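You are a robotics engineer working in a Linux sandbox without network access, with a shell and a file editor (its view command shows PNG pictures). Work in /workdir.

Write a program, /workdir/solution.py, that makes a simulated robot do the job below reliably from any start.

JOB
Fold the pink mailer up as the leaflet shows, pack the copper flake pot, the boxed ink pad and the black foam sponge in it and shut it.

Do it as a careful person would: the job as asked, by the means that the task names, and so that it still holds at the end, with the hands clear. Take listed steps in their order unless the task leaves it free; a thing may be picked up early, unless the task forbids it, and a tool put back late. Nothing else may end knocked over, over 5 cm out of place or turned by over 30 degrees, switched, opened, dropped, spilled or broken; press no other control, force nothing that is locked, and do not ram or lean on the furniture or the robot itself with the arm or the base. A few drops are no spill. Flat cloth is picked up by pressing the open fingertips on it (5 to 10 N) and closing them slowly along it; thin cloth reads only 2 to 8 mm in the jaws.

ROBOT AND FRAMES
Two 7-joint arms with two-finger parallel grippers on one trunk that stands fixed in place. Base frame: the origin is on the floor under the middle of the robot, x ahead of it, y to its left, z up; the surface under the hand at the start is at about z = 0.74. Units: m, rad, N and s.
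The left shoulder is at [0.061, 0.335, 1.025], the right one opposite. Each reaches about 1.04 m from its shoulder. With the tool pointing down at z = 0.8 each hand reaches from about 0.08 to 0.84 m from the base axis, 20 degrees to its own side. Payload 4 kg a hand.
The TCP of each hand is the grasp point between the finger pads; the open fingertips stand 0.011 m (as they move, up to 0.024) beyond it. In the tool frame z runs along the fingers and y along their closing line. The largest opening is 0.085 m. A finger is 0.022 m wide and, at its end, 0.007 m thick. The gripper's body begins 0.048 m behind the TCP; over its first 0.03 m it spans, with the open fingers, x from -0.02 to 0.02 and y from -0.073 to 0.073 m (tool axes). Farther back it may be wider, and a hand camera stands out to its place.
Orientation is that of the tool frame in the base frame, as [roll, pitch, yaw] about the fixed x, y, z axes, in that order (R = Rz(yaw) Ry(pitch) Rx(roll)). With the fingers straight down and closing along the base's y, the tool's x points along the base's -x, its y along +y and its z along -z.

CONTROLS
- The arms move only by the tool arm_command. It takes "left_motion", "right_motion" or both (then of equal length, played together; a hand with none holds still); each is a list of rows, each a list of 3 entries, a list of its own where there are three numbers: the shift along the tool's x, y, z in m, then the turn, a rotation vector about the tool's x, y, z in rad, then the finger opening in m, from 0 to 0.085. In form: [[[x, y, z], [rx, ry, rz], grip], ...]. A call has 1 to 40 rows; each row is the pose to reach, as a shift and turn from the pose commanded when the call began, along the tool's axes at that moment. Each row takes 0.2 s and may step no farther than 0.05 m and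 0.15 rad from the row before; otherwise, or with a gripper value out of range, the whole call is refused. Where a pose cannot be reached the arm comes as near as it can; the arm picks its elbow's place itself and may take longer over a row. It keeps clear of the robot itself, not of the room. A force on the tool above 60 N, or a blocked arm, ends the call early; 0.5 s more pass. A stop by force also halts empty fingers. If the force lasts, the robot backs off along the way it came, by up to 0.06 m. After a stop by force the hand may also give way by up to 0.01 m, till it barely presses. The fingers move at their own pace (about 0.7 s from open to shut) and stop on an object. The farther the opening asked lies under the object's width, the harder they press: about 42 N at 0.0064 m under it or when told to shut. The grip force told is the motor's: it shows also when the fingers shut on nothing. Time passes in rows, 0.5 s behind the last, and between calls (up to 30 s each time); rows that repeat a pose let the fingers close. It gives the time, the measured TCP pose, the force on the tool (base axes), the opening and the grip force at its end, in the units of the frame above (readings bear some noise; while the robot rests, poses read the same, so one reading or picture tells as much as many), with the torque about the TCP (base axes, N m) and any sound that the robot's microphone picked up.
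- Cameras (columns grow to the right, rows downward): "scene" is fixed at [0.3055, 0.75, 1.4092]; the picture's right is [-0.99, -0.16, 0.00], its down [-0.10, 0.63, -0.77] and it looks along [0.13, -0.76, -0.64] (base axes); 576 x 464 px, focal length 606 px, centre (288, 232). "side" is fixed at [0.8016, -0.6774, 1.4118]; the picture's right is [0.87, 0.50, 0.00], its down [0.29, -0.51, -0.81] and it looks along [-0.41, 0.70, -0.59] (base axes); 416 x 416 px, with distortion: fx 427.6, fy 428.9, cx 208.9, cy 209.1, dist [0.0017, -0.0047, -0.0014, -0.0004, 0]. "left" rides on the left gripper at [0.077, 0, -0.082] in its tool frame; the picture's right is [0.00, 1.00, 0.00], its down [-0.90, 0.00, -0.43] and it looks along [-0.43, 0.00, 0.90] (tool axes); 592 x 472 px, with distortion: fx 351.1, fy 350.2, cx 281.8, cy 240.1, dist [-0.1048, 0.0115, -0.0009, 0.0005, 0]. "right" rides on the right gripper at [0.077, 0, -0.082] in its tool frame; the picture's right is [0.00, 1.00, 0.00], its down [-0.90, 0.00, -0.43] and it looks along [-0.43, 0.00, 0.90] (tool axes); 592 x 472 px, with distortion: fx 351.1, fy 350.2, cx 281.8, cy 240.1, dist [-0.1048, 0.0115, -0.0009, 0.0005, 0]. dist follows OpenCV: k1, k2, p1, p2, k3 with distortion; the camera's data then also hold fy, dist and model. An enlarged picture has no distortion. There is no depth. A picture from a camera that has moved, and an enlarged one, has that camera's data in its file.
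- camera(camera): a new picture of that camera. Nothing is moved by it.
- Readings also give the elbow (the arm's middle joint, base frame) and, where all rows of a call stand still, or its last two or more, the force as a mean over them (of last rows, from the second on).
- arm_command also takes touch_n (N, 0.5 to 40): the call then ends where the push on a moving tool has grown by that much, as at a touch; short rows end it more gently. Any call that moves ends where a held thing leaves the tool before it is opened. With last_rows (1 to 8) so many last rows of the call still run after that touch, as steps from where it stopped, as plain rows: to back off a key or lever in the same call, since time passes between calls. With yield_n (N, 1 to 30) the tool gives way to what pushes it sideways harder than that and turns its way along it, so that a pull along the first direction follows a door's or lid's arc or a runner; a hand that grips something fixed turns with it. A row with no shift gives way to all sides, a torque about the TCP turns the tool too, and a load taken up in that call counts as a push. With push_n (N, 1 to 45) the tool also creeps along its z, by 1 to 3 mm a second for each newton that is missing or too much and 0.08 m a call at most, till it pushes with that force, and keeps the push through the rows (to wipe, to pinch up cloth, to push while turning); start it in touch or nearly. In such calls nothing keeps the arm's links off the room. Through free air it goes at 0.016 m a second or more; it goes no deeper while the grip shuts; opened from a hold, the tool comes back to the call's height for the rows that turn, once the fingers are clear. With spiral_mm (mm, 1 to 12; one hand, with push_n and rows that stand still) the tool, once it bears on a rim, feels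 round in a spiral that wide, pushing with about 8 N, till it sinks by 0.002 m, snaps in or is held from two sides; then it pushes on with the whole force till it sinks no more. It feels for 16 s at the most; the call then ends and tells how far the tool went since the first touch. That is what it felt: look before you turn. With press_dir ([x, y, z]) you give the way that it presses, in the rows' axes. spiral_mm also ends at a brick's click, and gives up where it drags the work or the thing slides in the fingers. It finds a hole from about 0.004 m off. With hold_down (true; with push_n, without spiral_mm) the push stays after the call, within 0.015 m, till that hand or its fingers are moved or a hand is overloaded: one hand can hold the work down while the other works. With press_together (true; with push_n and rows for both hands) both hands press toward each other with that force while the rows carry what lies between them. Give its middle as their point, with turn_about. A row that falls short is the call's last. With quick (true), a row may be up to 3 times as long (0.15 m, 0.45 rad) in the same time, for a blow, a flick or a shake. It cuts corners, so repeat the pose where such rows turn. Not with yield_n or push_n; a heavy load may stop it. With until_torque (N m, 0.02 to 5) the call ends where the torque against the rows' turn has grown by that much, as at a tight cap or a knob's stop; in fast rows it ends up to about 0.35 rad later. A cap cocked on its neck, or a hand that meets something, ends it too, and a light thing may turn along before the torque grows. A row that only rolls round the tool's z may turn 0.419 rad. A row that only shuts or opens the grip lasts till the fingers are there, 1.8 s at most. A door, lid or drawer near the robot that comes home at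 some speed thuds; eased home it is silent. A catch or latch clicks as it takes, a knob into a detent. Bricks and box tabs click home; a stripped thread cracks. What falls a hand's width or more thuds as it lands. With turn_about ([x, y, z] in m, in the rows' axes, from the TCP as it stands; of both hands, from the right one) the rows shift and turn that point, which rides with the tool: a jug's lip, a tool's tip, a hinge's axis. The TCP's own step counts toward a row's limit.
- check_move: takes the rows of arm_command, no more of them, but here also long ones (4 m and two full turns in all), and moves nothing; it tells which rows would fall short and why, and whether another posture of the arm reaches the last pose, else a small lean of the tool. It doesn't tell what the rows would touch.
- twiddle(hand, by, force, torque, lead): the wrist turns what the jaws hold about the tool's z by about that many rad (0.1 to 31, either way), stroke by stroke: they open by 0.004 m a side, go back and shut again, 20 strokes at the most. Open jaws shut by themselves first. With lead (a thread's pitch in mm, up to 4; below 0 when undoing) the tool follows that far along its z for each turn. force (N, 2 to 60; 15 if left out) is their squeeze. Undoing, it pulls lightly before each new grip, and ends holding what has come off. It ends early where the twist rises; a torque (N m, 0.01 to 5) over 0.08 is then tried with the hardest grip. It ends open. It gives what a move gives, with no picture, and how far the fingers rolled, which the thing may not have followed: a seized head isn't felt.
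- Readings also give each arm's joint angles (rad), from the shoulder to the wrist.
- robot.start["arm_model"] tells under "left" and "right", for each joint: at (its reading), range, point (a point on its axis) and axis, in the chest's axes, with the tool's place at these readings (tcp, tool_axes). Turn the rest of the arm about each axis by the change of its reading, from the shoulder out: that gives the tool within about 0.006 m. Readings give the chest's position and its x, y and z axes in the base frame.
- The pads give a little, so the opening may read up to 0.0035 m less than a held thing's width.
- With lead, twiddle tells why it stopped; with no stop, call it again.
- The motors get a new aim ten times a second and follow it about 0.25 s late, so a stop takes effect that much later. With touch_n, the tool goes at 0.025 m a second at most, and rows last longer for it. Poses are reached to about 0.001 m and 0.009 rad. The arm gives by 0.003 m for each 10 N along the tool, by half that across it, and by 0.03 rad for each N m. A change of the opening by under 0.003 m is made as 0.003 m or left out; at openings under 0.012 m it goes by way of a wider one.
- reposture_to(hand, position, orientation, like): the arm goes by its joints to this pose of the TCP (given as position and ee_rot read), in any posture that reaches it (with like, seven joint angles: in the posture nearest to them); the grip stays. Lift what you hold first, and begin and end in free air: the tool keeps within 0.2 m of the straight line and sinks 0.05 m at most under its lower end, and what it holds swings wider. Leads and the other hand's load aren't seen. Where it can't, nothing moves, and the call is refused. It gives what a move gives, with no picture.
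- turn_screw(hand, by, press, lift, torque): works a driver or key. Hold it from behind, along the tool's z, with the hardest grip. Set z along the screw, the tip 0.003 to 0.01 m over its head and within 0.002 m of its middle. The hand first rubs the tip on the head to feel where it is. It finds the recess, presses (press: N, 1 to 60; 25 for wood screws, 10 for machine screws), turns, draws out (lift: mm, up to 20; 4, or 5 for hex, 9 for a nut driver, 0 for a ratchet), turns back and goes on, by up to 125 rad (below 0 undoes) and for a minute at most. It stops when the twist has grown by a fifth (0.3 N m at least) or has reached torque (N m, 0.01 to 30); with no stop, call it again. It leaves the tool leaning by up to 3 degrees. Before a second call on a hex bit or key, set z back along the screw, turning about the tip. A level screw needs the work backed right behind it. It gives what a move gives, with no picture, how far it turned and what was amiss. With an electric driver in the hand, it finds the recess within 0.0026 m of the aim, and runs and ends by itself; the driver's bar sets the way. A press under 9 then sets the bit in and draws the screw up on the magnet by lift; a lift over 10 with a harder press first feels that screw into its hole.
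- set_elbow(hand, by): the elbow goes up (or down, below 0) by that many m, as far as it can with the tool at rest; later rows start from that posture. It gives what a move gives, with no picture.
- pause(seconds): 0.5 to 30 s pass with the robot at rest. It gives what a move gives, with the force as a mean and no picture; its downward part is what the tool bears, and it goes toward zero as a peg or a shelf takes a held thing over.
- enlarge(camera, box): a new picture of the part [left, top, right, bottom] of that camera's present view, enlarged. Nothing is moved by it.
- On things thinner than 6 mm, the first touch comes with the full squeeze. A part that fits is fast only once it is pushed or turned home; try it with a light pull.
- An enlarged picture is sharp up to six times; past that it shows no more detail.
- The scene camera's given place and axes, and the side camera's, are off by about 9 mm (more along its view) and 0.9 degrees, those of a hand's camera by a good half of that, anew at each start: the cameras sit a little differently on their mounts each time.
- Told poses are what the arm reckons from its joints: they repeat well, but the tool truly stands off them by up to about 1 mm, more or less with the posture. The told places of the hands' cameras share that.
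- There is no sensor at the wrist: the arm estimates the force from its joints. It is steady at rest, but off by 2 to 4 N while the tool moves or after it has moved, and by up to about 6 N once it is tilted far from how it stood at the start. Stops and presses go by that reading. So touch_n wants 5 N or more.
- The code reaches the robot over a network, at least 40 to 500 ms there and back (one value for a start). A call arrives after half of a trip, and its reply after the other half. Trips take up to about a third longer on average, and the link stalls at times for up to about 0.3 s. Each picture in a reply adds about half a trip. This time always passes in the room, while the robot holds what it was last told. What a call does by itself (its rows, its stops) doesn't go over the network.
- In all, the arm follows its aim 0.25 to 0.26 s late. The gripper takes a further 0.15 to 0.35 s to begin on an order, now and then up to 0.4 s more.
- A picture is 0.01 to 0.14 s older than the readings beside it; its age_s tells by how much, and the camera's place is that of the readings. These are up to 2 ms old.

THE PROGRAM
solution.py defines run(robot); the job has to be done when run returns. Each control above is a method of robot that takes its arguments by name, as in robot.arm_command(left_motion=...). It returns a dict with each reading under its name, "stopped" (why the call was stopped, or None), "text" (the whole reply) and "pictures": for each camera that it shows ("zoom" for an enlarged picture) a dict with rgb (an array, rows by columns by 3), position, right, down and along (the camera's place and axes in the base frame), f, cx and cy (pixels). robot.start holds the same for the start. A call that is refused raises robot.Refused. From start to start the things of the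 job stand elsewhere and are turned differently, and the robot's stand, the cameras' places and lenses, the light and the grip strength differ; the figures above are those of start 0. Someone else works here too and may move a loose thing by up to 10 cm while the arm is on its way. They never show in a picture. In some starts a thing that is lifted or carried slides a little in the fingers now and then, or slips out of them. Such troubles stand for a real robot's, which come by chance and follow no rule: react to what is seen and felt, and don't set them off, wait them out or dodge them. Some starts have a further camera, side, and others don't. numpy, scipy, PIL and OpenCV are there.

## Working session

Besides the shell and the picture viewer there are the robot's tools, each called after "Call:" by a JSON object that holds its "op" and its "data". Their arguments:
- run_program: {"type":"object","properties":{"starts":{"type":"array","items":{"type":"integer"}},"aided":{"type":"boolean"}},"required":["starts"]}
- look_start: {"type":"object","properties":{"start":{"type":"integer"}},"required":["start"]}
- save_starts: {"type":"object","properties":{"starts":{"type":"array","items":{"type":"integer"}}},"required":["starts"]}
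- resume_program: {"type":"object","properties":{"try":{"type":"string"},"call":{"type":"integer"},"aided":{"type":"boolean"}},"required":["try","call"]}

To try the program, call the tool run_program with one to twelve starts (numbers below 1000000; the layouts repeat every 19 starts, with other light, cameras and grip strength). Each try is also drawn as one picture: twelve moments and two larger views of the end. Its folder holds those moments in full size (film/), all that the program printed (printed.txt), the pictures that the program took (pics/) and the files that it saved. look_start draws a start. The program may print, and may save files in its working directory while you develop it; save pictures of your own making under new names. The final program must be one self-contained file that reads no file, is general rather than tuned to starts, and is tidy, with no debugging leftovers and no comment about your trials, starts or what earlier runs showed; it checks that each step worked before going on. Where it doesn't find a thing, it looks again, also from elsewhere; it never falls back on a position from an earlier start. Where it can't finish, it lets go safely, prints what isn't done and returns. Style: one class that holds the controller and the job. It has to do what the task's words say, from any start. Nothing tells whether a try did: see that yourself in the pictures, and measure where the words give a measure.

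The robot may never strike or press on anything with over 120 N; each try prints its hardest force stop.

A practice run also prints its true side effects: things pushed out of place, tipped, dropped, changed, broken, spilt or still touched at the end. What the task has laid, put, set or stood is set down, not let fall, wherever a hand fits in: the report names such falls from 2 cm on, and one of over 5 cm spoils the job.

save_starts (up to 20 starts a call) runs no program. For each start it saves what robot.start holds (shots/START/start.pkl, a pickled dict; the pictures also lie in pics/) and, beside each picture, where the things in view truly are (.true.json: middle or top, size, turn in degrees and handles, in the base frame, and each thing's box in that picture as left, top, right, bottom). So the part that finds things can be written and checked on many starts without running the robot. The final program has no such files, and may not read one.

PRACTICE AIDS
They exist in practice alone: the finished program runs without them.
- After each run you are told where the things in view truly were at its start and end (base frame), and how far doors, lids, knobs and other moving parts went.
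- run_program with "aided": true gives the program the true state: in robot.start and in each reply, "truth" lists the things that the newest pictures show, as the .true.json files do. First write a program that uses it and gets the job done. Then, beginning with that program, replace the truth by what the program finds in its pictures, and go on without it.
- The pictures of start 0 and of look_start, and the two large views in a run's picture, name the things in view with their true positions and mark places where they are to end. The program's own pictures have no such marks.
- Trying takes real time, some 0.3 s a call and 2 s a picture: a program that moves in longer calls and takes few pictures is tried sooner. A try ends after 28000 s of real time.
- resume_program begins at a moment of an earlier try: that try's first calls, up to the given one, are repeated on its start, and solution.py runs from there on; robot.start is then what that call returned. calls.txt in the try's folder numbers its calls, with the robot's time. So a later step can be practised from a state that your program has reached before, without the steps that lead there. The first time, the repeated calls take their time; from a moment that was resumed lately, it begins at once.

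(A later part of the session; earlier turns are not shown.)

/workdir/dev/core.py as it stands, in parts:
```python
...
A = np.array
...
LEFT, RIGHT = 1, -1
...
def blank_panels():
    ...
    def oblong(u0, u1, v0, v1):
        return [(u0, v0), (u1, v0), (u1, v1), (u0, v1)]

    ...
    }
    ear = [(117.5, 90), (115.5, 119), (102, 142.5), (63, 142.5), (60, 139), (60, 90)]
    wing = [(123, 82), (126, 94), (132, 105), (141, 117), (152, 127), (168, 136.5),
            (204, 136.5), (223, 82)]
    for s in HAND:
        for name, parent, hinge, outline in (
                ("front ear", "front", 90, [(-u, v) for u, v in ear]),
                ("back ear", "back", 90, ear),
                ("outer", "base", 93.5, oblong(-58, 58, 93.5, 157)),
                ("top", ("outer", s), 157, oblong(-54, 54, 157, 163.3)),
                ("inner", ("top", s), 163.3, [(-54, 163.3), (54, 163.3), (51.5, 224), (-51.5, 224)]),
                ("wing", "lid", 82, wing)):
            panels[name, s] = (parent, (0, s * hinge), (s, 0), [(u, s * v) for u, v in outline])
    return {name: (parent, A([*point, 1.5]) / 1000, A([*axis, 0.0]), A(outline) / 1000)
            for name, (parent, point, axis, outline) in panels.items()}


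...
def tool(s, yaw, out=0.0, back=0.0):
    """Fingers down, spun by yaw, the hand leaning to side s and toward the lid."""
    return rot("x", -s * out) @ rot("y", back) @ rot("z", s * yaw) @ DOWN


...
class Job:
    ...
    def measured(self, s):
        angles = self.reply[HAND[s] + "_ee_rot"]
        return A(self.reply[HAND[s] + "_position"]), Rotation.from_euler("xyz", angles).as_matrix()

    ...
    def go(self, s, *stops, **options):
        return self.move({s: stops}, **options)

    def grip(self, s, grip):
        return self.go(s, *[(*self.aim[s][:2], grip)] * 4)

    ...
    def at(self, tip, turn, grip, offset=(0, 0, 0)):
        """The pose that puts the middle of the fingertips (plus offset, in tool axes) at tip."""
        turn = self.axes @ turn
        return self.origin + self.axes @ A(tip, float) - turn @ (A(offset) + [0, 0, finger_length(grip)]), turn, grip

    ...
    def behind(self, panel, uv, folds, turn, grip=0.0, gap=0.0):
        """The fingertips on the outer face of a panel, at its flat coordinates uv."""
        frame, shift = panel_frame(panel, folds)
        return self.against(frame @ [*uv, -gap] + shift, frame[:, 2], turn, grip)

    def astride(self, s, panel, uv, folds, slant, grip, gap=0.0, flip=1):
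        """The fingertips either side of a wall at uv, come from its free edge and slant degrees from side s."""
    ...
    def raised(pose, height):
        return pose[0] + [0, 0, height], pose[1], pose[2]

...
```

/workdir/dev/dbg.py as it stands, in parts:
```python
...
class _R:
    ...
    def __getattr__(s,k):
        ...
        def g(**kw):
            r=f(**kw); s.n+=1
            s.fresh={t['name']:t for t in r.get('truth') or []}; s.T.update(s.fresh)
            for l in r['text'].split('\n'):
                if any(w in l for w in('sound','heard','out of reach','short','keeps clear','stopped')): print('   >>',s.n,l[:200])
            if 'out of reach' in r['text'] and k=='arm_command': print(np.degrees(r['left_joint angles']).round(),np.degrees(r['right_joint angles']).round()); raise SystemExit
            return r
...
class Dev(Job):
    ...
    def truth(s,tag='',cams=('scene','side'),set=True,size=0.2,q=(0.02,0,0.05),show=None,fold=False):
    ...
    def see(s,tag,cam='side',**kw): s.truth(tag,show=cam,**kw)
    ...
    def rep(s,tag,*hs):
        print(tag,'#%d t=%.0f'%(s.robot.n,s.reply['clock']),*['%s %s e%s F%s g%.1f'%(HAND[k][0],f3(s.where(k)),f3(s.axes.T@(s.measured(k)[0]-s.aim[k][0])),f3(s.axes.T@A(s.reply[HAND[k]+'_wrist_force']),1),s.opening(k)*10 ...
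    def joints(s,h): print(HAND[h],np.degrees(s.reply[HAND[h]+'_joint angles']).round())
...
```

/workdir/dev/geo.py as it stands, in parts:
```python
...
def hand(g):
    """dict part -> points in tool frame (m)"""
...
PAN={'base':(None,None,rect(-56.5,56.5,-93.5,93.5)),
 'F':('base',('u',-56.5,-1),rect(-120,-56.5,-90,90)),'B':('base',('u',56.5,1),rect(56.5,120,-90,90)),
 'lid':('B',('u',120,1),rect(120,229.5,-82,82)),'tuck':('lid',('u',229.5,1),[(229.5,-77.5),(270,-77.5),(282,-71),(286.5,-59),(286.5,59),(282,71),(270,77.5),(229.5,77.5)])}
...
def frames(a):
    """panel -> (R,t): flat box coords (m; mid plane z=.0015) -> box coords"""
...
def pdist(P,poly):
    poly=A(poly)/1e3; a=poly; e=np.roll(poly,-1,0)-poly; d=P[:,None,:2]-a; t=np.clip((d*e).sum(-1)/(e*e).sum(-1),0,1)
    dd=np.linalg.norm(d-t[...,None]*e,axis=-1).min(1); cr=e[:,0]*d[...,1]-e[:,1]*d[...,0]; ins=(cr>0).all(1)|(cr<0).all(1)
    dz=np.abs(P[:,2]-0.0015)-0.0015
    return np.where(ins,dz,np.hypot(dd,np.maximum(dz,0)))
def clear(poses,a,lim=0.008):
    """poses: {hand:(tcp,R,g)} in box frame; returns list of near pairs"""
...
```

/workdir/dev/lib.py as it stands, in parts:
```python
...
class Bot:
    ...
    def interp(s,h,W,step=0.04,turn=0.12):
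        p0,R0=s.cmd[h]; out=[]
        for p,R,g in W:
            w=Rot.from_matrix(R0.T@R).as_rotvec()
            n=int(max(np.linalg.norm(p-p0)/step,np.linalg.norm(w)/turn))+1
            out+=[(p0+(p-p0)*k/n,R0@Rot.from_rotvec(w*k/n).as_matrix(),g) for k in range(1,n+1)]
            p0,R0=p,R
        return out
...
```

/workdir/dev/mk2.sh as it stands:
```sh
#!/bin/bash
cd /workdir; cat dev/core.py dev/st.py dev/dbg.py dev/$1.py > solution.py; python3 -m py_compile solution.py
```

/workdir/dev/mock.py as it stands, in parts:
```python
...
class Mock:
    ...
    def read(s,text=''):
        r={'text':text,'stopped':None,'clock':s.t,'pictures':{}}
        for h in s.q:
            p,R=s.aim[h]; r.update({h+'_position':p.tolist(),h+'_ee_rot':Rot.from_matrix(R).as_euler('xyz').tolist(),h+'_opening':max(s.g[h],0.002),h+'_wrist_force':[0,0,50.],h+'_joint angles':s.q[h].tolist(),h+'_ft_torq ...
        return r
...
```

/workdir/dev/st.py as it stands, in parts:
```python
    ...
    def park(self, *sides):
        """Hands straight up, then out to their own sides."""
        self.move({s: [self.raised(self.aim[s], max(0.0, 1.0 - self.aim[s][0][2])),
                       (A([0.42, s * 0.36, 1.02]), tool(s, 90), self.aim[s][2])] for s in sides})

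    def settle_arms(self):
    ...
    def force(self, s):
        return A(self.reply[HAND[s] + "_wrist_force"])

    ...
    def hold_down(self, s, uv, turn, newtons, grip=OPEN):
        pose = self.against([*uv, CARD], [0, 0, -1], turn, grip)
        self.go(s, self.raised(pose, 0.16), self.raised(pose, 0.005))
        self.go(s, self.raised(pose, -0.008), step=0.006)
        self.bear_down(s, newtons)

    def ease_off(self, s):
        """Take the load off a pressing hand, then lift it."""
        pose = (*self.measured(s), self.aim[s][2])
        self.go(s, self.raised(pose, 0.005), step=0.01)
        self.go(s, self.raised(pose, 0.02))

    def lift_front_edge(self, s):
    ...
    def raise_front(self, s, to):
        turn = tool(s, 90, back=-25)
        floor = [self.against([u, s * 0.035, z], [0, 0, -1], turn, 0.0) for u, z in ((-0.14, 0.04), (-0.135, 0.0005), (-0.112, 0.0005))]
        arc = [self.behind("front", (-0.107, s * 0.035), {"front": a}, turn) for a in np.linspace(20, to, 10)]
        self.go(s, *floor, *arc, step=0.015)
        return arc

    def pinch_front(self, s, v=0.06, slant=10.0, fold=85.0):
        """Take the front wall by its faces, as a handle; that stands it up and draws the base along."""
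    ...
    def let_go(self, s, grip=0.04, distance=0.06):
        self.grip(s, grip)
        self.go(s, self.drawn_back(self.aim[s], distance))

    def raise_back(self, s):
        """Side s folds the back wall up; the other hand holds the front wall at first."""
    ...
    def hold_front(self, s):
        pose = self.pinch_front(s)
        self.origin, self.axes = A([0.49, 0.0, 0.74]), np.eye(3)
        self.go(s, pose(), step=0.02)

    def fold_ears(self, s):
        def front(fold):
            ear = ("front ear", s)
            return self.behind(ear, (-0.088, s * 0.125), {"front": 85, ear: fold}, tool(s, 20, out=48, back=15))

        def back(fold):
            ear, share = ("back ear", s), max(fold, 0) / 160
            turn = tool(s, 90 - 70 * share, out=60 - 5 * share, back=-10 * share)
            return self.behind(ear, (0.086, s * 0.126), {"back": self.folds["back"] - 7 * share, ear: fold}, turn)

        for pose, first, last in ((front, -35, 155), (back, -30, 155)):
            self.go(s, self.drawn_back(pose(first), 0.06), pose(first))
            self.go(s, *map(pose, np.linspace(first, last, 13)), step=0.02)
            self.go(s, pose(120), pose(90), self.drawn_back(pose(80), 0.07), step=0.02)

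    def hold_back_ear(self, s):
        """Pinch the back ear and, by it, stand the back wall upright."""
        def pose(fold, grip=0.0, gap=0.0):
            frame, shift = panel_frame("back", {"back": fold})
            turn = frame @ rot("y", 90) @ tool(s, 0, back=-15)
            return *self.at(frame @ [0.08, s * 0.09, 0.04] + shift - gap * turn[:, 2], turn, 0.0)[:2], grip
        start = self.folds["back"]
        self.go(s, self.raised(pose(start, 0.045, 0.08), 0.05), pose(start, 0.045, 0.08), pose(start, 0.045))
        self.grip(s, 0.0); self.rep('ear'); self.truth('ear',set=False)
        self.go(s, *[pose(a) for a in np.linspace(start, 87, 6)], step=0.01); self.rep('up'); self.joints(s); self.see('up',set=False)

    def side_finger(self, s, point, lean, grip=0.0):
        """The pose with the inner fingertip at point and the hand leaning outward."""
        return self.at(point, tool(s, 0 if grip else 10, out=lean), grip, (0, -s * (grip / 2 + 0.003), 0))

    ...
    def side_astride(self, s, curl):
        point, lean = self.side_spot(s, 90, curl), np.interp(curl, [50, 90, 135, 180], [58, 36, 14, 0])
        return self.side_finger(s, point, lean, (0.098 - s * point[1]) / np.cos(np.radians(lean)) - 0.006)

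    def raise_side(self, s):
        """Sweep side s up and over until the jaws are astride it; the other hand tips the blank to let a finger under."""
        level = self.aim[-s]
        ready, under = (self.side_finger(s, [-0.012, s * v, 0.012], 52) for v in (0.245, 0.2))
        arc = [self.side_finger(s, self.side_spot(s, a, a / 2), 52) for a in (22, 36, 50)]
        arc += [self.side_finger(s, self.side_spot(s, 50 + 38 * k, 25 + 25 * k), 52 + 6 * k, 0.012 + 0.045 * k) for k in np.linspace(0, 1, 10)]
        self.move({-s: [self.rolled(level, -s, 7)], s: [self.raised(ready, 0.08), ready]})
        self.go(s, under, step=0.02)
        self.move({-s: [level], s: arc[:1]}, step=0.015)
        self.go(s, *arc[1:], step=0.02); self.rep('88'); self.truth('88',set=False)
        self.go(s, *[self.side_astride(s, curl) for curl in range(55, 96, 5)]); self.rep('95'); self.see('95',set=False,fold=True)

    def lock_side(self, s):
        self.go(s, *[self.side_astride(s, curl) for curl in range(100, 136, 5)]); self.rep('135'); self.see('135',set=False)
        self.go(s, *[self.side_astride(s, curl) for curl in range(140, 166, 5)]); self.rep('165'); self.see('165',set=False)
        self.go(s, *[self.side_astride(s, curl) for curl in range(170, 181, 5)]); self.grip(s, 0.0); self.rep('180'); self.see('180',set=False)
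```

```bash
cd /workdir && python3 - <<'EOF'
s=open('dev/st.py').read()
s=s.replace('''            return self.behind(ear, (-0.088, s * 0.125), {"front": 85, ear: fold}, tool(s, 20, out=48, back=15))
''','''            share = np.interp(fold, [-60, 20], [0, 1])
            return self.behind(ear, (-0.09, s * 0.126), {"front": 85, ear: fold}, tool(s, 20, out=48 * share, back=15 * share))
''').replace("((front, -35, 155), (back, -30, 155))","((front, -65, 155), (back, -30, 155))")
open('dev/st.py','w').write(s)
EOF
cat > dev/x1.py <<'EOF'
def exp(b):
    b.folds={'front':86,'back':68}; b.truth('start'); s=RIGHT; b.settle_arms()
    b.hold_down(-s,(0.026,s*0.02),tool(-s,180,back=32),42); b.lift_front_edge(s); b.truth('lifted')
    arc=b.raise_front(s,170); b.rep('F'); b.truth('F',set=False); b.go(s,*arc[-2:3:-1],step=0.015); b.go(s,b.raised(b.aim[s],0.1)); b.ease_off(-s); b.park(LEFT,RIGHT); b.see('Fup')
    b.pinch_front(-s,0.04,0,88); b.raise_back(s); b.park(s); b.settle_arms(); b.see('walls',fold=True); b.folds['back']-=3
    b.hold_front(RIGHT); b.fold_ears(LEFT); b.park(LEFT); b.let_go(RIGHT); b.park(RIGHT); b.see('L ears',fold=True)
    b.hold_front(LEFT); b.fold_ears(RIGHT); b.truth('ears',set=False,fold=True)
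    b.raise_side(RIGHT); b.let_go(LEFT); b.park(LEFT); b.truth('alone',fold=True)
    b.hold_back_ear(LEFT); b.lock_side(RIGHT)
EOF
sed -i "s/self.see('95',set=False,fold=True)/self.truth('95',set=False,fold=True)/; s/self.see('up',set=False)/self.truth('up',set=False)/" dev/st.py
dev/mk2.sh x1
```

```text
(no output)
```

Call:
{"op": "run_program", "data": {"starts": [8], "aided": true}}

```text
start 8: the program ran to its end; ended at 244 s after 108 calls; force stops 0; side effects: order box left back ear is still touched; order box right side is still touched; order box right inner is still touched; picture: runs/040_start8/film.png
truly, at the start (base frame, m): pink mailer middle [0.376, 0.015, 0.741], turned -89.0 degrees; copper flake pot middle [0.301, 0.36, 0.756], turned 168.0 degrees; pink mailer inside top [0.38, 0.015, 0.743], turned -89.0 degrees; boxed ink pad middle [0.312, -0.302, 0.751], turned -135.0 degrees; black foam sponge middle [0.442, -0.252, 0.749]; pink mailer right inner wall middle [0.381, -0.179, 0.741], turned to 0.0 degrees (shut 90.0, open 0.0); pink mailer right back ear middle [0.466, -0.098, 0.741], turned to 0.0 degrees (shut 90.0, open 0.0); pink mailer right wall top middle [0.38, -0.145, 0.741], turned to 0.0 degrees (shut 90.0, open 0.0); pink mailer right lid wing middle [0.554, -0.086, 0.741], turned to 0.0 degrees (shut 90.0, open 0.0); pink mailer right outer wall middle [0.379, -0.11, 0.741], turned to -0.0 degrees (shut 90.0, open 0.0); pink mailer left back ear middle [0.46, 0.132, 0.741], turned to 0.0 degrees (shut 90.0, open 0.0); pink mailer left wall top middle [0.372, 0.175, 0.741], turned to 0.0 degrees (shut 90.0, open 0.0); pink mailer left outer wall middle [0.373, 0.14, 0.741], turned to -0.0 degrees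 (shut 90.0, open 0.0); pink mailer left inner wall middle [0.371, 0.209, 0.741], turned to 0.0 degrees (shut 90.0, open 0.0); pink mailer right front ear middle [0.292, -0.102, 0.741], turned to -0.0 degrees (shut 90.0, open 0.0); pink mailer left lid wing middle [0.548, 0.125, 0.741], turned to 0.0 degrees (shut 90.0, open 0.0)
truly, at the end (base frame, m): pink mailer middle [0.492, 0.003, 0.742], turned -90.0 degrees; copper flake pot middle [0.301, 0.36, 0.756], turned 168.0 degrees; pink mailer inside top [0.496, 0.003, 0.743], turned -90.0 degrees; boxed ink pad middle [0.312, -0.302, 0.751], turned -135.0 degrees; black foam sponge middle [0.436, -0.255, 0.749]; pink mailer right wall top middle [0.492, -0.087, 0.806], turned to 58.2 degrees (shut 90.0, open 0.0); pink mailer right inner wall middle [0.492, -0.084, 0.777], turned to 121.3 degrees (shut 90.0, open 0.0); pink mailer right outer wall middle [0.492, -0.09, 0.773], turned to 90.4 degrees (shut 90.0, open 0.0); pink mailer left back ear middle [0.524, 0.093, 0.772], turned to 89.8 degrees (shut 90.0, open 0.0); pink mailer right front ear middle [0.458, -0.087, 0.774], turned to 89.9 degrees (shut 90.0, open 0.0); pink mailer right back ear middle [0.524, -0.087, 0.772], turned to 89.9 degrees (shut 90.0, open 0.0); pink mailer left front ear middle [0.457, 0.098, 0.774], turned to 78.2 degrees (shut 90.0, open 0.0); pink mailer left outer wall middle [0.491, 0.128, 0.742], turned to 0.4 degrees (shut 90.0, open 0.0); pink mailer left lid wing middle [0.551, 0.109, 0.86], turned to 0.5 degrees (shut 90.0, open 0.0); pink mailer left wall top middle [0.491, 0.163, 0.742], turned to 1.1 degrees (shut 90.0, open 0.0); pink mailer right lid wing middle [0.552, -0.102, 0.86], turned to 0.0 degrees (shut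 90.0, open 0.0)
truly, parts that move: pink mailer right inner wall turns from 90 (shut) to 0 (open) degrees: 0 at the start, 0 to 132.5 on the way, 121.3 at the end; pink mailer right back ear turns from 90 (shut) to 0 (open) degrees: 0 at the start, -0.4 to 149 on the way, 89.9 at the end; pink mailer right wall top turns from 90 (shut) to 0 (open) degrees: 0 at the start, 0 to 58.2 on the way, 58.2 at the end; pink mailer right lid wing turns from 90 (shut) to 0 (open) degrees: 0 at the start, 0 to 0 on the way, 0 at the end; pink mailer right outer wall turns from 90 (shut) to 0 (open) degrees: -0 at the start, -0 to 90.8 on the way, 90.4 at the end; pink mailer left back ear turns from 90 (shut) to 0 (open) degrees: 0 at the start, -1.4 to 146.4 on the way, 89.8 at the end; pink mailer left wall top turns from 90 (shut) to 0 (open) degrees: 0 at the start, 0 to 3.7 on the way, 1.1 at the end; pink mailer left outer wall turns from 90 (shut) to 0 (open) degrees: -0 at the start, -0 to 7.5 on the way, 0.4 at the end
  #2 start  ([0.376, 0.015, 0.741], 1.0, 0)
  #16 lifted F=16 ([0.383, 0.013, 0.741], 2.0, 0)
F #17 t=45 l [26.7 -20.6 6.5] e[7.8 -2.3 18.9] F[6.4 0.3 32.5] g87.1 r [-10.7 -34.6 26.8] e[-3.8 0.3 13.9] F[-15.3 -3.3 29.5] g0.0
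  #19 F F=160 Lfe=-74 Rfe=-74 ([0.386, 0.013, 0.741], 3.0, 0)
   >> 22 stopped in row 3 (left hand): the held thing left the tool; the commanded pose is now the measured one
  #27 Fup Lfe=-36 Rfe=-36 ([0.386, 0.013, 0.741], 3.0, 0)
  #51 walls B~=65 Lfe=-36 Li=1 Lt=1 Rfe=-36 ([0.489, 0.001, 0.741], 0.0, 0)
  #66 L ears B~=51 Lbe=75 Lfe=78 Li=1 Lt=1 Rfe=-36 ([0.49, 0.0, 0.741], 0.0, 0)
  #77 ears B~=46 F=85 Lbe=75 Lfe=78 Lt=1 Rbe=80 Rfe=78 ([0.491, 0.0, 0.742], 0.0, 0)
88 #81 t=204 l [-59.1 60.9 29.8] e[-0.2 0.8 -0.0] F[-0.7 2.2 1.4] g2.9 r [-11.6 -86.6 72.5] e[0.4 -1.0 0.5] F[0.2 -3.3 1.4] g57.1
  #83 88 B~=47 F=85 Lbe=75 Lfe=78 Lo=1 Lt=1 Rbe=93 Rfe=93 Ri=13 Ro=91 Rt=22 ([0.491, 0.002, 0.742], 0.0, 0)
95 #84 t=208 l [-58.9 60.9 29.8] e[0.0 0.8 -0.1] F[-0.6 1.7 1.7] g3.1 r [-11.7 -75.6 60.3] e[0.2 -0.8 4.9] F[-0.6 -3.6 9.4] g49.9
  #86 95 B=48 F=85 Lbe=75 Lfe=78 Lt=1 Rbe=91 Rfe=93 Ri=80 Ro=91 Rt=8 ([0.491, 0.002, 0.742], 0.0, 0)
  #91 alone B=49 F=85 Lbe=75 Lfe=78 Rbe=92 Rfe=90 Ri=78 Ro=90 Rt=11 ([0.491, 0.004, 0.741], 0.0, 0)
ear #93 t=226 l [42.6 89.9 44.2] e[0.1 -0.2 -0.2] F[1.0 -0.1 0.1] g3.1 r [-12.6 -78.6 57.3] e[0.3 0.3 2.0] F[0.9 -0.7 3.4] g49.7
  #95 ear B=50 Lbe=90 Lfe=78 Lt=1 Rbe=92 Rfe=90 Ri=77 Ro=90 Rt=14 ([0.491, 0.004, 0.741], 0.0, 0)
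up #96 t=231 l [20.3 89.9 27.1] e[0.9 -0.1 0.1] F[1.4 -2.0 2.0] g2.9 r [-13.1 -78.7 55.5] e[-0.1 0.2 0.2] F[0.0 -0.6 1.6] g49.2
left [  4.  49. -45. 104.  63.  45.  96.]
  #98 up B~=87 Lbe=90 Lfe=78 Lt=1 Rbe=89 Rfe=89 Ri=75 Ro=88 Rt=21 ([0.492, 0.004, 0.741], 0.0, 0)
135 #99 t=234 l [19.4 89.3 27.1] e[0.1 -0.7 0.1] F[0.5 -1.0 2.7] g2.9 r [-11.9 -78.4 40.9] e[0.1 -0.1 1.1] F[-0.4 0.3 2.0] g34.3
  #101 135 B~=88 Lbe=90 Lfe=78 Lt=1 Rbe=90 Rfe=90 Ri=108 Ro=90 Rt=25 ([0.492, 0.003, 0.741], 1.0, 0)
165 #102 t=238 l [19.7 89.7 27.1] e[0.4 -0.3 0.1] F[0.1 0.1 2.8] g3.1 r [-12.3 -84.5 32.4] e[-0.3 1.2 1.8] F[-0.9 0.6 2.7] g19.2
  #104 165 B~=88 Lbe=90 Lfe=78 Lt=1 Rbe=90 Rfe=90 Ri=132 Ro=90 Rt=28 ([0.492, 0.004, 0.741], 0.0, 0)
180 #106 t=242 l [19.5 88.8 27.3] e[0.1 -1.2 0.2] F[-0.5 -2.2 1.4] g2.9 r [-12.4 -90.6 29.0] e[-0.4 -0.3 0.7] F[-1.6 1.7 3.0] g9.1
  #108 180 B~=88 Lbe=90 Lfe=78 Lt=1 Rbe=90 Rfe=90 Ri=121 Ro=90 Rt=58 ([0.492, 0.003, 0.742], 0.0, 0)
```

```bash
cd /workdir && cat > dev/x1.py <<'EOF'
def exp(b):
    b.folds={'front':85,'back':87}; b.origin=A([0.492,0.003,0.74]); s=RIGHT
    b.aim[LEFT]=(*b.aim[LEFT][:2],0.0); b.aim[RIGHT]=(*b.measured(RIGHT),0.0)
    def P(u,z,t,g): return b.at([u,s*0.09,z],tool(s,0,back=-t),g)
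    b.grip(s,0.022); b.go(s,P(-0.012,0.031,0,0.022),P(0.012,0.028,35,0.022),step=0.01); b.rep('tilt',s); b.see('tilt',set=False,size=0.13)
    for z in (0.023,0.019,0.015,0.011):
        b.go(s,P(0.012,z,35,0.022),step=0.003); b.rep('z',s); b.truth('z',set=False)
        if b.force(s)[2]>15: break
    b.see('press',set=False,size=0.13)
    b.grip(s,0.0); b.rep('shut',s); b.see('shut',set=False,size=0.13)
    b.grip(s,0.016); b.rep('open',s); b.truth('open',set=False)
    b.go(s,P(0.012,0.03,35,0.016)); b.grip(s,0.04); b.see('rel',set=False,size=0.13)
EOF
dev/mk2.sh x1
```

```text
(no output)
```

Call:
{"op": "resume_program", "data": {"try": "040_start8", "call": 108, "aided": true}}

```text
start 8: the program ran to its end; ended at 273 s after 29 calls; force stops 0; side effects: order box left back ear is still touched; order box right inner is still touched; picture: runs/041_start8/film.png
truly, at the start (base frame, m): pink mailer middle [0.376, 0.015, 0.741], turned -89.0 degrees; copper flake pot middle [0.301, 0.36, 0.756], turned 168.0 degrees; pink mailer inside top [0.38, 0.015, 0.743], turned -89.0 degrees; boxed ink pad middle [0.312, -0.302, 0.751], turned -135.0 degrees; black foam sponge middle [0.442, -0.252, 0.749]; pink mailer right inner wall middle [0.381, -0.179, 0.741], turned to 0.0 degrees (shut 90.0, open 0.0); pink mailer right back ear middle [0.466, -0.098, 0.741], turned to 0.0 degrees (shut 90.0, open 0.0); pink mailer right wall top middle [0.38, -0.145, 0.741], turned to 0.0 degrees (shut 90.0, open 0.0); pink mailer right lid wing middle [0.554, -0.086, 0.741], turned to 0.0 degrees (shut 90.0, open 0.0); pink mailer right outer wall middle [0.379, -0.11, 0.741], turned to -0.0 degrees (shut 90.0, open 0.0); pink mailer left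 back ear middle [0.46, 0.132, 0.741], turned to 0.0 degrees (shut 90.0, open 0.0); pink mailer left wall top middle [0.372, 0.175, 0.741], turned to 0.0 degrees (shut 90.0, open 0.0); pink mailer left outer wall middle [0.373, 0.14, 0.741], turned to -0.0 degrees (shut 90.0, open 0.0); pink mailer left inner wall middle [0.371, 0.209, 0.741], turned to 0.0 degrees (shut 90.0, open 0.0); pink mailer right front ear middle [0.292, -0.102, 0.741], turned to -0.0 degrees (shut 90.0, open 0.0); pink mailer left lid wing middle [0.548, 0.125, 0.741], turned to 0.0 degrees (shut 90.0, open 0.0)
truly, at the end (base frame, m): pink mailer middle [0.499, -0.002, 0.741], turned -85.0 degrees; copper flake pot middle [0.301, 0.36, 0.756], turned 168.0 degrees; pink mailer inside top [0.503, -0.002, 0.743], turned -85.0 degrees; boxed ink pad middle [0.312, -0.302, 0.751], turned -135.0 degrees; black foam sponge middle [0.436, -0.255, 0.749]; pink mailer right inner wall middle [0.506, -0.077, 0.783], turned to 108.3 degrees (shut 90.0, open 0.0); pink mailer right front ear middle [0.473, -0.095, 0.774], turned to 89.2 degrees (shut 90.0, open 0.0); pink mailer right outer wall middle [0.508, -0.096, 0.773], turned to 88.1 degrees (shut 90.0, open 0.0); pink mailer left back ear middle [0.523, 0.093, 0.772], turned to 84.9 degrees (shut 90.0, open 0.0); pink mailer right wall top middle [0.507, -0.095, 0.807], turned to 43.8 degrees (shut 90.0, open 0.0); pink mailer right back ear middle [0.539, -0.089, 0.772], turned to 89.3 degrees (shut 90.0, open 0.0); pink mailer left front ear middle [0.456, 0.09, 0.774], turned to 78.2 degrees (shut 90.0, open 0.0); pink mailer left outer wall middle [0.488, 0.123, 0.742], turned to 0.7 degrees (shut 90.0, open 0.0); pink mailer left wall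 top middle [0.485, 0.157, 0.742], turned to 1.1 degrees (shut 90.0, open 0.0); pink mailer left lid wing middle [0.55, 0.108, 0.86], turned to 0.5 degrees (shut 90.0, open 0.0); pink mailer front wall middle [0.44, -0.007, 0.773], turned to 85.2 degrees (shut 90.0, open 0.0)
truly, parts that move: pink mailer right inner wall turns from 90 (shut) to 0 (open) degrees: 0 at the start, 0 to 132.5 on the way, 108.3 at the end; pink mailer right back ear turns from 90 (shut) to 0 (open) degrees: 0 at the start, -0.4 to 149 on the way, 89.3 at the end; pink mailer right wall top turns from 90 (shut) to 0 (open) degrees: 0 at the start, 0 to 59.6 on the way, 43.8 at the end; pink mailer right lid wing turns from 90 (shut) to 0 (open) degrees: 0 at the start, 0 to 0 on the way, 0 at the end; pink mailer right outer wall turns from 90 (shut) to 0 (open) degrees: -0 at the start, -0 to 90.8 on the way, 88.1 at the end; pink mailer left back ear turns from 90 (shut) to 0 (open) degrees: 0 at the start, -1.4 to 146.4 on the way, 84.9 at the end; pink mailer left wall top turns from 90 (shut) to 0 (open) degrees: 0 at the start, 0 to 3.7 on the way, 1.1 at the end; pink mailer left outer wall turns from 90 (shut) to 0 (open) degrees: -0 at the start, -0 to 7.5 on the way, 0.7 at the end
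tilt #2 t=248 r [12.0 -90.8 27.7] e[0.1 -0.8 -0.2] F[-3.3 -0.1 0.5] g22.3
  #5 tilt B~=88 F=85 Lbe=84 Lfe=78 Lt=1 Rbe=90 Rfe=90 Ri=121 Ro=90 Rt=44 ([0.501, -0.001, 0.742], 6.0, 0)
z #6 t=252 r [13.0 -90.6 24.8] e[1.1 -0.7 1.9] F[-2.2 -0.3 3.5] g22.3
  #8 z B~=88 F=85 Lbe=84 Lfe=78 Lt=1 Rbe=90 Rfe=90 Ri=122 Ro=90 Rt=44 ([0.501, -0.001, 0.741], 6.0, 0)
z #9 t=254 r [13.5 -90.5 21.8] e[1.6 -0.6 2.9] F[-1.4 -0.8 6.7] g22.3
  #11 z B~=88 F=85 Lbe=84 Lfe=78 Lt=1 Rbe=90 Rfe=90 Ri=123 Ro=90 Rt=45 ([0.501, 0.0, 0.741], 6.0, 0)
z #12 t=256 r [13.5 -90.4 21.8] e[1.6 -0.5 6.9] F[-3.1 -1.7 13.5] g22.3
  #14 z B~=88 F=85 Lbe=85 Lfe=78 Lt=1 Rbe=90 Rfe=90 Ri=123 Ro=90 Rt=45 ([0.501, 0.0, 0.741], 6.0, 0)
z #15 t=259 r [13.3 -90.3 21.6] e[1.5 -0.4 10.7] F[-6.6 -3.9 22.5] g22.3
  #17 z B~=88 F=85 Lbe=85 Lfe=78 Lt=1 Rbe=90 Rfe=90 Ri=123 Ro=90 Rt=45 ([0.501, 0.0, 0.741], 6.0, 0)
  #19 press B~=88 F=85 Lbe=85 Lfe=78 Lt=1 Rbe=90 Rfe=90 Ri=123 Ro=90 Rt=45 ([0.501, 0.0, 0.741], 6.0, 0)
shut #20 t=264 r [12.8 -91.0 19.3] e[0.6 -1.5 8.4] F[-5.8 -6.0 17.7] g10.3
  #22 shut B~=88 F=85 Lbe=86 Lfe=78 Lt=1 Rbe=90 Rfe=90 Ri=120 Ro=90 Rt=60 ([0.502, 0.002, 0.741], 5.0, 0)
open #23 t=267 r [11.9 -90.9 15.1] e[-0.1 -1.1 4.3] F[-4.8 -2.6 10.4] g16.1
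  #25 open B~=88 F=85 Lbe=86 Lfe=78 Lt=1 Rbe=90 Rfe=90 Ri=118 Ro=90 Rt=58 ([0.501, 0.002, 0.741], 5.0, 0)
  #29 rel B~=88 F=85 Lbe=85 Lfe=78 Lt=1 Rbe=89 Rfe=89 Ri=108 Ro=88 Rt=44 ([0.499, -0.002, 0.741], 5.0, 0)
```

```bash
cd /workdir
python3 - <<'EOF'
s=open('dev/core.py').read()
s=s.replace('oblong(-58, 58, 93.5, 157)','oblong(-58, 58, 93.5, 156.5)').replace('("outer", s), 157, oblong(-54, 54, 157, 163.3)','("outer", s), 156.5, oblong(-54, 54, 156.5, 163.5)').replace('163.3','163.5')
open('dev/core.py','w').write(s)
s=open('dev/geo.py').read()
s=s.replace('157','156.5').replace('163.3','163.5')
open('dev/geo.py','w').write(s)
s=open('dev/st.py').read()
i=s.index('    def hold_back_ear'); j=s.index('    def side_finger')
s=s[:i]+'''    def lid_pose(self, s, fold, grip=0.0, gap=0.0):
        return *self.astride(s, "lid", (0.165, s * 0.072), {"back": fold}, 70, 0.0, gap)[:2], grip

    def hold_lid(self, s):
        start = self.folds["back"]
        self.go(s, self.raised(self.lid_pose(s, start, 0.06, 0.09), 0.05), self.lid_pose(s, start, 0.06, 0.09), self.lid_pose(s, start, 0.06))
        self.grip(s, 0.0); self.rep('lid'); self.truth('lid',set=False)
        self.go(s, *[self.lid_pose(s, a) for a in np.linspace(start, 72, 4)], step=0.02); self.rep('up'); self.joints(s); self.truth('up',set=False)

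'''+s[j:]
i=s.index('        self.go(s, *arc[1:], step=0.02); self.rep(\'88\')'); 
s=s[:i]+'''        self.go(s, *arc[1:], step=0.02); self.rep('88'); self.truth('88',set=False)
        self.go(-s, *[self.lid_pose(-s, a) for a in (77, 82, 87)], step=0.02); self.rep('B'); self.truth('B',set=False)

    def lock_side(self, s):
        for a,c in ((55,75),(80,100),(105,135),(140,165),(170,180)):
            self.go(s,*[self.side_astride(s,k) for k in range(a,c+1,5)]); self.rep(str(c)); self.see(str(c),cam='scene' if c<130 else 'side',set=False,size=0.15)
        self.grip(s, 0.0); self.rep('shut'); self.see('shut',set=False,size=0.15)
'''
open('dev/st.py','w').write(s)
EOF
cat > dev/x1.py <<'EOF'
def exp(b):
    b.folds={'front':85,'back':46}; b.origin=A([0.491,0.0,0.74]); s=RIGHT
    b.aim[LEFT]=(*b.aim[LEFT][:2],0.0); b.aim[RIGHT]=(*b.aim[RIGHT][:2],0.0)
    b.let_go(LEFT); b.park(LEFT); b.truth('alone',fold=True)
    b.hold_lid(LEFT); b.raise_side(RIGHT); b.lock_side(RIGHT)
    b.grip(s,0.04); b.truth('rel',set=False)
EOF
dev/mk2.sh x1; cat > tmp/m4.py <<'EOF'
import sys; sys.path[:0]=['/workdir/dev']; from mock import *
j,m,sol=job(0.49); j.folds={'front':85,'back':46}
m.verbose=None; j.settle_arms(); m.verbose=True
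j.hold_lid(1); j.raise_side(-1); j.lock_side(-1)
j.origin=np.zeros(3)
for B in (46,72,87): print(B,geo.clear({'left':j.lid_pose(1,B),'right':j.side_astride(-1,180)},{'F':85,'B':B,'Lbe':75,'Lfe':78,'Rbe':90,'Rfe':90,'Ro':90,'Rt':90,'Ri':90}))
EOF
python3 tmp/m4.py; sed -n 74,79p runs/040_start8/calls.txt
```

```text
3 hold_lid l [-13  80 -22  54 -48  84  84] near:J6 19 |J6|min 75
4 hold_lid l [-14  80 -23  54 -47  84  83] near:J6 33 |J6|min 84
5 hold_lid l [-22  69 -31  80 -46  63 115] near:J6 33 |J6|min 63
6 raise_side l [-28  75 -39  78 -41  65 114] near:J6 49 |J6|min 65 r [-62  87 -71 103  36  47 160] near:J7 4 |J6|min 47
7 raise_side r [-58  91 -75 106  45  44 149] near:J7 19 |J6|min 44
8 raise_side l [-25  71 -37  80 -39  60 111] near:J2 53 |J6|min 60 r [-58  90 -80 107  47  46 143] near:J7 28 |J6|min 45
9 raise_side r [-47  96 -87 110  61  40 134] near:J2 30 |J6|min 40
10 raise_side l [-32  70 -45  93 -39  46 128] near:J7 47 |J6|min 46
11 lock_side r [-39  83 -82 111  65  40 120] near:J2 33 |J6|min 39
12 lock_side r [-30  73 -79 109  66  45 111] near:J4 35 |J6|min 40
13 lock_side r [-17  65 -73 103  64  56 103] near:J4 37 |J6|min 46
14 lock_side r [ -9  63 -69  99  64  62 101] near:J4 43 |J6|min 57
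15 lock_side r [ -6  63 -66  97  63  66 101] near:J4 47 |J6|min 64
16 lock_side r [ -6  62 -66  97  63  66 101] near:J4 48 |J6|min 66
46 l:fing+-lid -2 l:fing+-Lw -2 l:fing--lid -2 l:fing--Lw -2 l:link-Lw -0 l:body-Lw 0 r:fing+-Rfe 3 r:fing+-Ro 7 r:fing+-Rt 2 r:fing+-Ri -0 r:fing--Rfe 4 r:fing--Ro -0 r:fing--Rt 2 r:fing--Ri 7 r:link-Ro 5 r:link-Rt 4 r:link-Ri 5 | hands 163
72 l:fing+-lid -2 l:fing+-Lw -1 l:fing--lid -2 l:fing--Lw -1 l:link-Lw -0 l:body-Lw 0 r:fing+-Rfe 3 r:fing+-Ro 7 r:fing+-Rt 2 r:fing+-Ri -0 r:fing--Rfe 4 r:fing--Ro -0 r:fing--Rt 2 r:fing--Ri 7 r:link-Ro 5 r:link-Rt 4 r:link-Ri 5 | hands 128
87 l:fing+-lid -1 l:fing+-Lw -1 l:fing--lid -1 l:fing--Lw -1 l:link-Lw -0 l:body-Lw 0 r:fing+-Rfe 3 r:fing+-Rbe 7 r:fing+-Ro 7 r:fing+-Rt 2 r:fing+-Ri -0 r:fing--Rfe 4 r:fing--Rbe 7 r:fing--Ro -0 r:fing--Rt 2 r:fing--Ri 7 r:link-Ro 5 r:link-Rt 4 r:link-Ri 5 | hands 110
74 189.2 s arm_command
75 192.3 s arm_command
76 192.8 s camera
77 193.3 s camera
78 197.4 s arm_command
79 198.8 s arm_command
```

```bash
cd /workdir && python3 -c "
from PIL import Image
a=Image.open('runs/040_start8/film.png'); print(a.size); import os; print(sorted(os.listdir('runs/040_start8/film')))
a=Image.open('shots/8/pics/000_scene.png') if os.path.exists('shots/8/pics/000_scene.png') else None
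print(os.listdir('shots/8/pics'))
"
```

```text
(1280, 1000)
['00_0s.png', '01_20s.png', '02_37s.png', '03_59s.png', '04_73s.png', '05_98s.png', '06_116s.png', '07_153s.png', '08_183s.png', '09_208s.png', '10_231s.png', '11_244s.png']
['000_scene.png', '000_left.json', '000_left.png', '000_side.true.json', '000_scene.json', '000_scene.true.json', '000_right.true.json', '000_right.png', '000_left.true.json', '000_side.json', '000_right.json', '000_side.png']
```

View /workdir/start0/pics/000_scene.png

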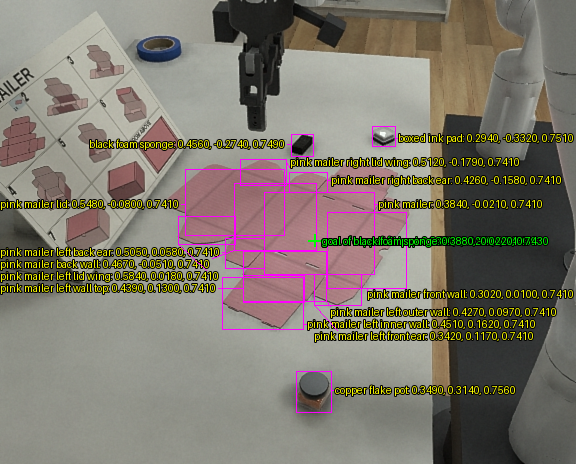

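```bash
cd /workdir && sed -i 's/(0.165, s \* 0.072), {"back": fold}, 70/(0.2, s * 0.072), {"back": fold}, 70/' dev/st.py && dev/mk2.sh x1 && python3 tmp/m4.py | sed -n '1,3p;15,16p' | cut -c1-130
```

```text
3 hold_lid l [-12  81 -23  47 -47  88  78] near:J6 15 |J6|min 76
4 hold_lid l [-13  81 -24  47 -46  87  78] near:J6 29 |J6|min 87
5 hold_lid l [-22  66 -32  78 -45  65 110] near:J6 30 |J6|min 65
46 l:fing+-lid -1 l:fing+-Lw -1 l:fing--lid -1 l:fing--Lw -1 l:link-Lw -0 r:fing+-Rfe 3 r:fing+-Ro 7 r:fing+-Rt 2 r:fing+-Ri -0 r:
72 l:fing+-lid -1 l:fing+-Lw -2 l:fing--lid -1 l:fing--Lw -2 l:link-Lw -0 r:fing+-Rfe 3 r:fing+-Ro 7 r:fing+-Rt 2 r:fing+-Ri -0 r:
```

Call:
{"op": "resume_program", "data": {"try": "040_start8", "call": 77, "aided": true}}

```text
start 8: the program ran to its end; ended at 254 s after 44 calls; force stops 0; side effects: order box lid is still touched; order box left dust is still touched; picture: runs/042_start8/film.png
truly, at the start (base frame, m): pink mailer middle [0.376, 0.015, 0.741], turned -89.0 degrees; copper flake pot middle [0.301, 0.36, 0.756], turned 168.0 degrees; pink mailer inside top [0.38, 0.015, 0.743], turned -89.0 degrees; boxed ink pad middle [0.312, -0.302, 0.751], turned -135.0 degrees; black foam sponge middle [0.442, -0.252, 0.749]; pink mailer right inner wall middle [0.381, -0.179, 0.741], turned to 0.0 degrees (shut 90.0, open 0.0); pink mailer right back ear middle [0.466, -0.098, 0.741], turned to 0.0 degrees (shut 90.0, open 0.0); pink mailer right wall top middle [0.38, -0.145, 0.741], turned to 0.0 degrees (shut 90.0, open 0.0); pink mailer right lid wing middle [0.554, -0.086, 0.741], turned to 0.0 degrees (shut 90.0, open 0.0); pink mailer right outer wall middle [0.379, -0.11, 0.741], turned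 to -0.0 degrees (shut 90.0, open 0.0); pink mailer left back ear middle [0.46, 0.132, 0.741], turned to 0.0 degrees (shut 90.0, open 0.0); pink mailer left wall top middle [0.372, 0.175, 0.741], turned to 0.0 degrees (shut 90.0, open 0.0); pink mailer left outer wall middle [0.373, 0.14, 0.741], turned to -0.0 degrees (shut 90.0, open 0.0); pink mailer left inner wall middle [0.371, 0.209, 0.741], turned to 0.0 degrees (shut 90.0, open 0.0); pink mailer right front ear middle [0.292, -0.102, 0.741], turned to -0.0 degrees (shut 90.0, open 0.0); pink mailer left lid wing middle [0.548, 0.125, 0.741], turned to 0.0 degrees (shut 90.0, open 0.0)
truly, at the end (base frame, m): pink mailer middle [0.487, 0.0, 0.742], turned -90.0 degrees; copper flake pot middle [0.301, 0.36, 0.756], turned 168.0 degrees; pink mailer inside top [0.491, 0.0, 0.743], turned -90.0 degrees; boxed ink pad middle [0.312, -0.302, 0.751], turned -135.0 degrees; black foam sponge middle [0.436, -0.255, 0.749]; pink mailer right wall top middle [0.487, -0.09, 0.805], turned to 75.7 degrees (shut 90.0, open 0.0); pink mailer right inner wall middle [0.487, -0.086, 0.775], turned to 103.5 degrees (shut 90.0, open 0.0); pink mailer right outer wall middle [0.487, -0.093, 0.773], turned to 89.7 degrees (shut 90.0, open 0.0); pink mailer right front ear middle [0.451, -0.09, 0.774], turned to 89.5 degrees (shut 90.0, open 0.0); pink mailer left lid wing middle [0.553, 0.105, 0.86], turned to 0.3 degrees (shut 90.0, open 0.0); pink mailer right back ear middle [0.522, -0.09, 0.774], turned to 89.5 degrees (shut 90.0, open 0.0); pink mailer right lid wing middle [0.554, -0.105, 0.859], turned to 0.0 degrees (shut 90.0, open 0.0); pink mailer lid middle [0.554, 0.0, 0.859], turned to 2.9 degrees (shut 90.0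, open 0.0); pink mailer tuck flap middle [0.559, 0.0, 0.942], turned to 0.0 degrees (shut 90.0, open 0.0); pink mailer front wall middle [0.426, 0.0, 0.773], turned to 83.0 degrees (shut 90.0, open 0.0); pink mailer back wall middle [0.547, 0.0, 0.773], turned to 83.6 degrees (shut 90.0, open 0.0)
truly, parts that move: pink mailer right inner wall turns from 90 (shut) to 0 (open) degrees: 0 at the start, 0 to 104.6 on the way, 103.5 at the end; pink mailer right back ear turns from 90 (shut) to 0 (open) degrees: 0 at the start, -0.4 to 149 on the way, 89.5 at the end; pink mailer right wall top turns from 90 (shut) to 0 (open) degrees: 0 at the start, 0 to 84 on the way, 75.7 at the end; pink mailer right lid wing turns from 90 (shut) to 0 (open) degrees: 0 at the start, 0 to 0 on the way, 0 at the end; pink mailer right outer wall turns from 90 (shut) to 0 (open) degrees: -0 at the start, -0 to 92 on the way, 89.7 at the end; pink mailer left back ear turns from 90 (shut) to 0 (open) degrees: 0 at the start, -1.4 to 146.4 on the way, 75.4 at the end; pink mailer left wall top turns from 90 (shut) to 0 (open) degrees: 0 at the start, 0 to 3.7 on the way, 1 at the end; pink mailer left outer wall turns from 90 (shut) to 0 (open) degrees: -0 at the start, -0 to 7.5 on the way, 3.6 at the end
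  #5 alone B=46 F=85 Lbe=75 Rbe=80 Rfe=78 ([0.491, 0.0, 0.741], 0.0, 0)
lid #7 t=209 l [155.2 72.1 105.0] e[-0.1 0.1 -0.6] F[0.1 -0.4 1.3] g2.9 r [44.5 -164.1 83.4] e[0.2 0.0 -0.2] F[0.1 0.9 0.9] g0.0
  #9 lid B=46 Lbe=75 Rbe=80 Rfe=78 ([0.491, 0.0, 0.742], 0.0, 0)
up #10 t=213 l [101.2 72.1 137.9] e[0.3 0.0 -0.1] F[1.4 -0.7 0.6] g2.9 r [44.6 -164.0 83.3] e[0.2 0.1 -0.3] F[0.0 1.2 0.7] g0.0
left [-32.  76. -57.  78. -18.  55.  93.]
  #12 up B=70 Lbe=75 Rbe=80 Rfe=78 lid=2 ([0.489, 0.001, 0.742], 0.0, 0)
88 #16 t=225 l [100.7 72.9 137.6] e[-0.1 0.8 -0.4] F[0.2 0.0 2.6] g2.9 r [-11.8 -85.5 73.5] e[0.2 0.1 1.5] F[1.5 -0.4 2.3] g57.6
  #18 88 B~=71 F=80 Lbe=75 Lw=1 Rbe=95 Rfe=101 Ri=13 Ro=92 Rt=18 lid=1 ([0.489, 0.003, 0.741], -1.0, 0)
B #19 t=228 l [64.3 72.8 144.9] e[0.2 0.7 0.1] F[3.5 2.8 0.0] g2.9 r [-12.4 -86.0 72.6] e[-0.4 -0.5 0.6] F[0.4 -0.8 1.6] g57.6
  #21 B F=80 Lbe=75 Rbe=104 Rfe=100 Ri=12 Ro=92 Rt=20 lid=4 ([0.486, 0.002, 0.742], 0.0, 0)
75 #22 t=230 l [63.8 72.5 144.7] e[-0.1 0.4 -0.1] F[2.7 2.1 -0.4] g2.9 r [-11.8 -77.1 64.1] e[0.2 -0.6 1.0] F[-2.5 -2.8 1.4] g54.7
  #25 75 B=83 F=80 Lbe=75 Rbe=99 Rfe=96 Ri=12 Ro=91 Rt=51 lid=4 ([0.486, 0.002, 0.742], 0.0, 0)
100 #26 t=235 l [64.0 72.3 144.6] e[-0.0 0.2 -0.2] F[2.2 1.1 -0.4] g2.9 r [-11.7 -74.1 54.3] e[0.3 0.5 1.2] F[-0.2 0.8 2.7] g48.5
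  #28 100 B=83 F=81 Rbe=89 Rfe=93 Ri=14 Ro=89 Rt=78 lid=3 ([0.486, 0.001, 0.742], 0.0, 0)
135 #29 t=238 l [64.0 72.0 144.7] e[-0.0 -0.1 -0.1] F[2.0 0.5 -0.8] g2.9 r [-11.3 -77.8 41.7] e[0.8 0.2 2.1] F[-0.5 1.5 2.7] g34.8
  #32 135 B=83 F=82 Rbe=89 Rfe=89 Ri=48 Ro=88 Rt=83 lid=3 ([0.486, 0.001, 0.742], 0.0, 0)
165 #33 t=242 l [64.1 72.1 144.8] e[0.1 0.0 -0.0] F[2.0 -0.2 0.5] g2.9 r [-11.4 -84.9 31.6] e[0.6 0.5 1.3] F[-2.1 1.5 3.9] g18.5
  #35 165 B=83 F=83 Rbe=89 Rfe=89 Ri=81 Ro=89 Rt=84 lid=3 ([0.486, 0.0, 0.742], 0.0, 0)
   >> 36 stopped in row 3 (right hand): the held thing left the tool; the commanded pose is now the measured one
180 #36 t=246 l [63.9 71.4 144.7] e[0.0 0.0 0.0] F[1.4 -1.0 1.4] g2.9 r [-11.6 -90.0 29.5] e[0.0 0.0 0.0] F[-1.3 3.6 -0.1] g9.6
  #38 180 B=84 F=83 Rbe=90 Rfe=90 Ri=104 Ro=90 Rt=76 lid=3 ([0.487, 0.0, 0.742], 0.0, 0)
shut #39 t=249 l [64.0 71.7 144.7] e[0.1 0.3 0.0] F[1.8 -0.4 1.9] g2.9 r [-11.5 -89.7 29.6] e[0.1 0.2 0.1] F[-1.6 3.0 -0.6] g9.6
  #41 shut B=84 F=83 Rbe=90 Rfe=90 Ri=105 Ro=90 Rt=76 lid=3 ([0.487, 0.0, 0.742], 0.0, 0)
  #44 rel B=84 F=83 Rbe=90 Rfe=90 Ri=104 Ro=90 Rt=76 lid=3 ([0.487, 0.0, 0.742], 0.0, 0)
```

```bash
cd /workdir
sed -i "s/('sound','heard','out of reach','short','keeps clear','stopped')/('sound','heard','click','thud','micro','out of reach','short','keeps clear','stopped')/" dev/dbg.py
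grep -n -i "click\|sound" runs/042_start8/*.txt | head -3
cat > tmp/m3.py <<'EOF'
import sys; sys.path[:0]=['/workdir/dev']; from mock import *
import geo
j,m,sol=job(0.49,verbose=None); j.origin=np.zeros(3); tool=sol.tool
def dist(p,a,names):
    F=geo.frames(a); P=np.vstack([v[::2] for v in geo.hand(0).values()])@p[1].T+p[0]; o=[]
    for n in names:
        Q=(P-F[n][1])@F[n][0]; Q=Q[np.abs(Q[:,2])<0.05]; o.append(geo.pdist(Q,geo.PAN[n][2]).min() if len(Q) else .05)
    return min(o)*1000
ear=('back ear',1)
for B in (87,72):
 for name,sch in (('old',lambda k:(90-70*k,60-5*k,-10*k)),('a',lambda k:(90-70*k,60-10*k,-20*k)),('b',lambda k:(90-90*k,60-20*k,-22*k)),('c',lambda k:(20,60-10*k,-20*k)),('d',lambda k:(0,60-15*k,-25*k))):
  r=[]
  for a in (-30,0,30,60,90,120,150,175):
    y,o,bk=sch(max(a,0)/175); p=j.behind(ear,(.086,.128),{'back':B,ear:a},sol.tool(1,y,out=o,back=bk))
    r.append('%2.0f/%2.0f/%2.0f'%(dist(p,{'B':B},['Lw','lid','B']),dist(p,{'F':85,'Lfe':88},['Lfe','F']),dist(p,{},['Li','Lo'])))
  print(B,'%-4s'%name,*r)
EOF
python3 tmp/m3.py
```

```text
87 old  32/50/28 33/50/19 34/58/18 28/35/20 13/15/21 -1/13/23  3/ 9/26  2/18/25
87 a    32/50/28 33/50/19 34/58/19 28/35/20 18/15/21 10/ 9/23 15/ 4/28  3/10/31
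87 b    32/50/28 33/50/19 34/58/19 22/35/20 13/15/23 23/ 8/26 15/ 3/31  3/14/36
87 c    30/50/23 29/75/21 28/56/21 23/35/23 25/15/24 23/11/24 15/ 4/28  3/10/31
87 d    21/50/29 28/74/20 26/57/22 30/35/24 27/15/24 25/ 9/25 16/ 4/30  3/10/34
72 old  30/50/26 33/50/19 35/50/19 31/43/25 25/25/29 21/23/30 15/19/32  3/28/28
72 a    30/50/26 33/50/19 35/50/19 33/43/25 29/24/29 23/18/31 15/14/33  3/20/33
72 b    30/50/26 33/50/19 35/50/19 32/42/26 29/24/31 23/16/33 16/15/36  3/22/38
72 c    19/50/17 28/80/18 32/64/22 34/43/28 28/25/32 24/17/32 15/14/33  3/20/33
72 d    22/50/28 28/81/20 33/65/23 32/43/29 28/25/33 24/17/33 15/15/35  3/17/36
```

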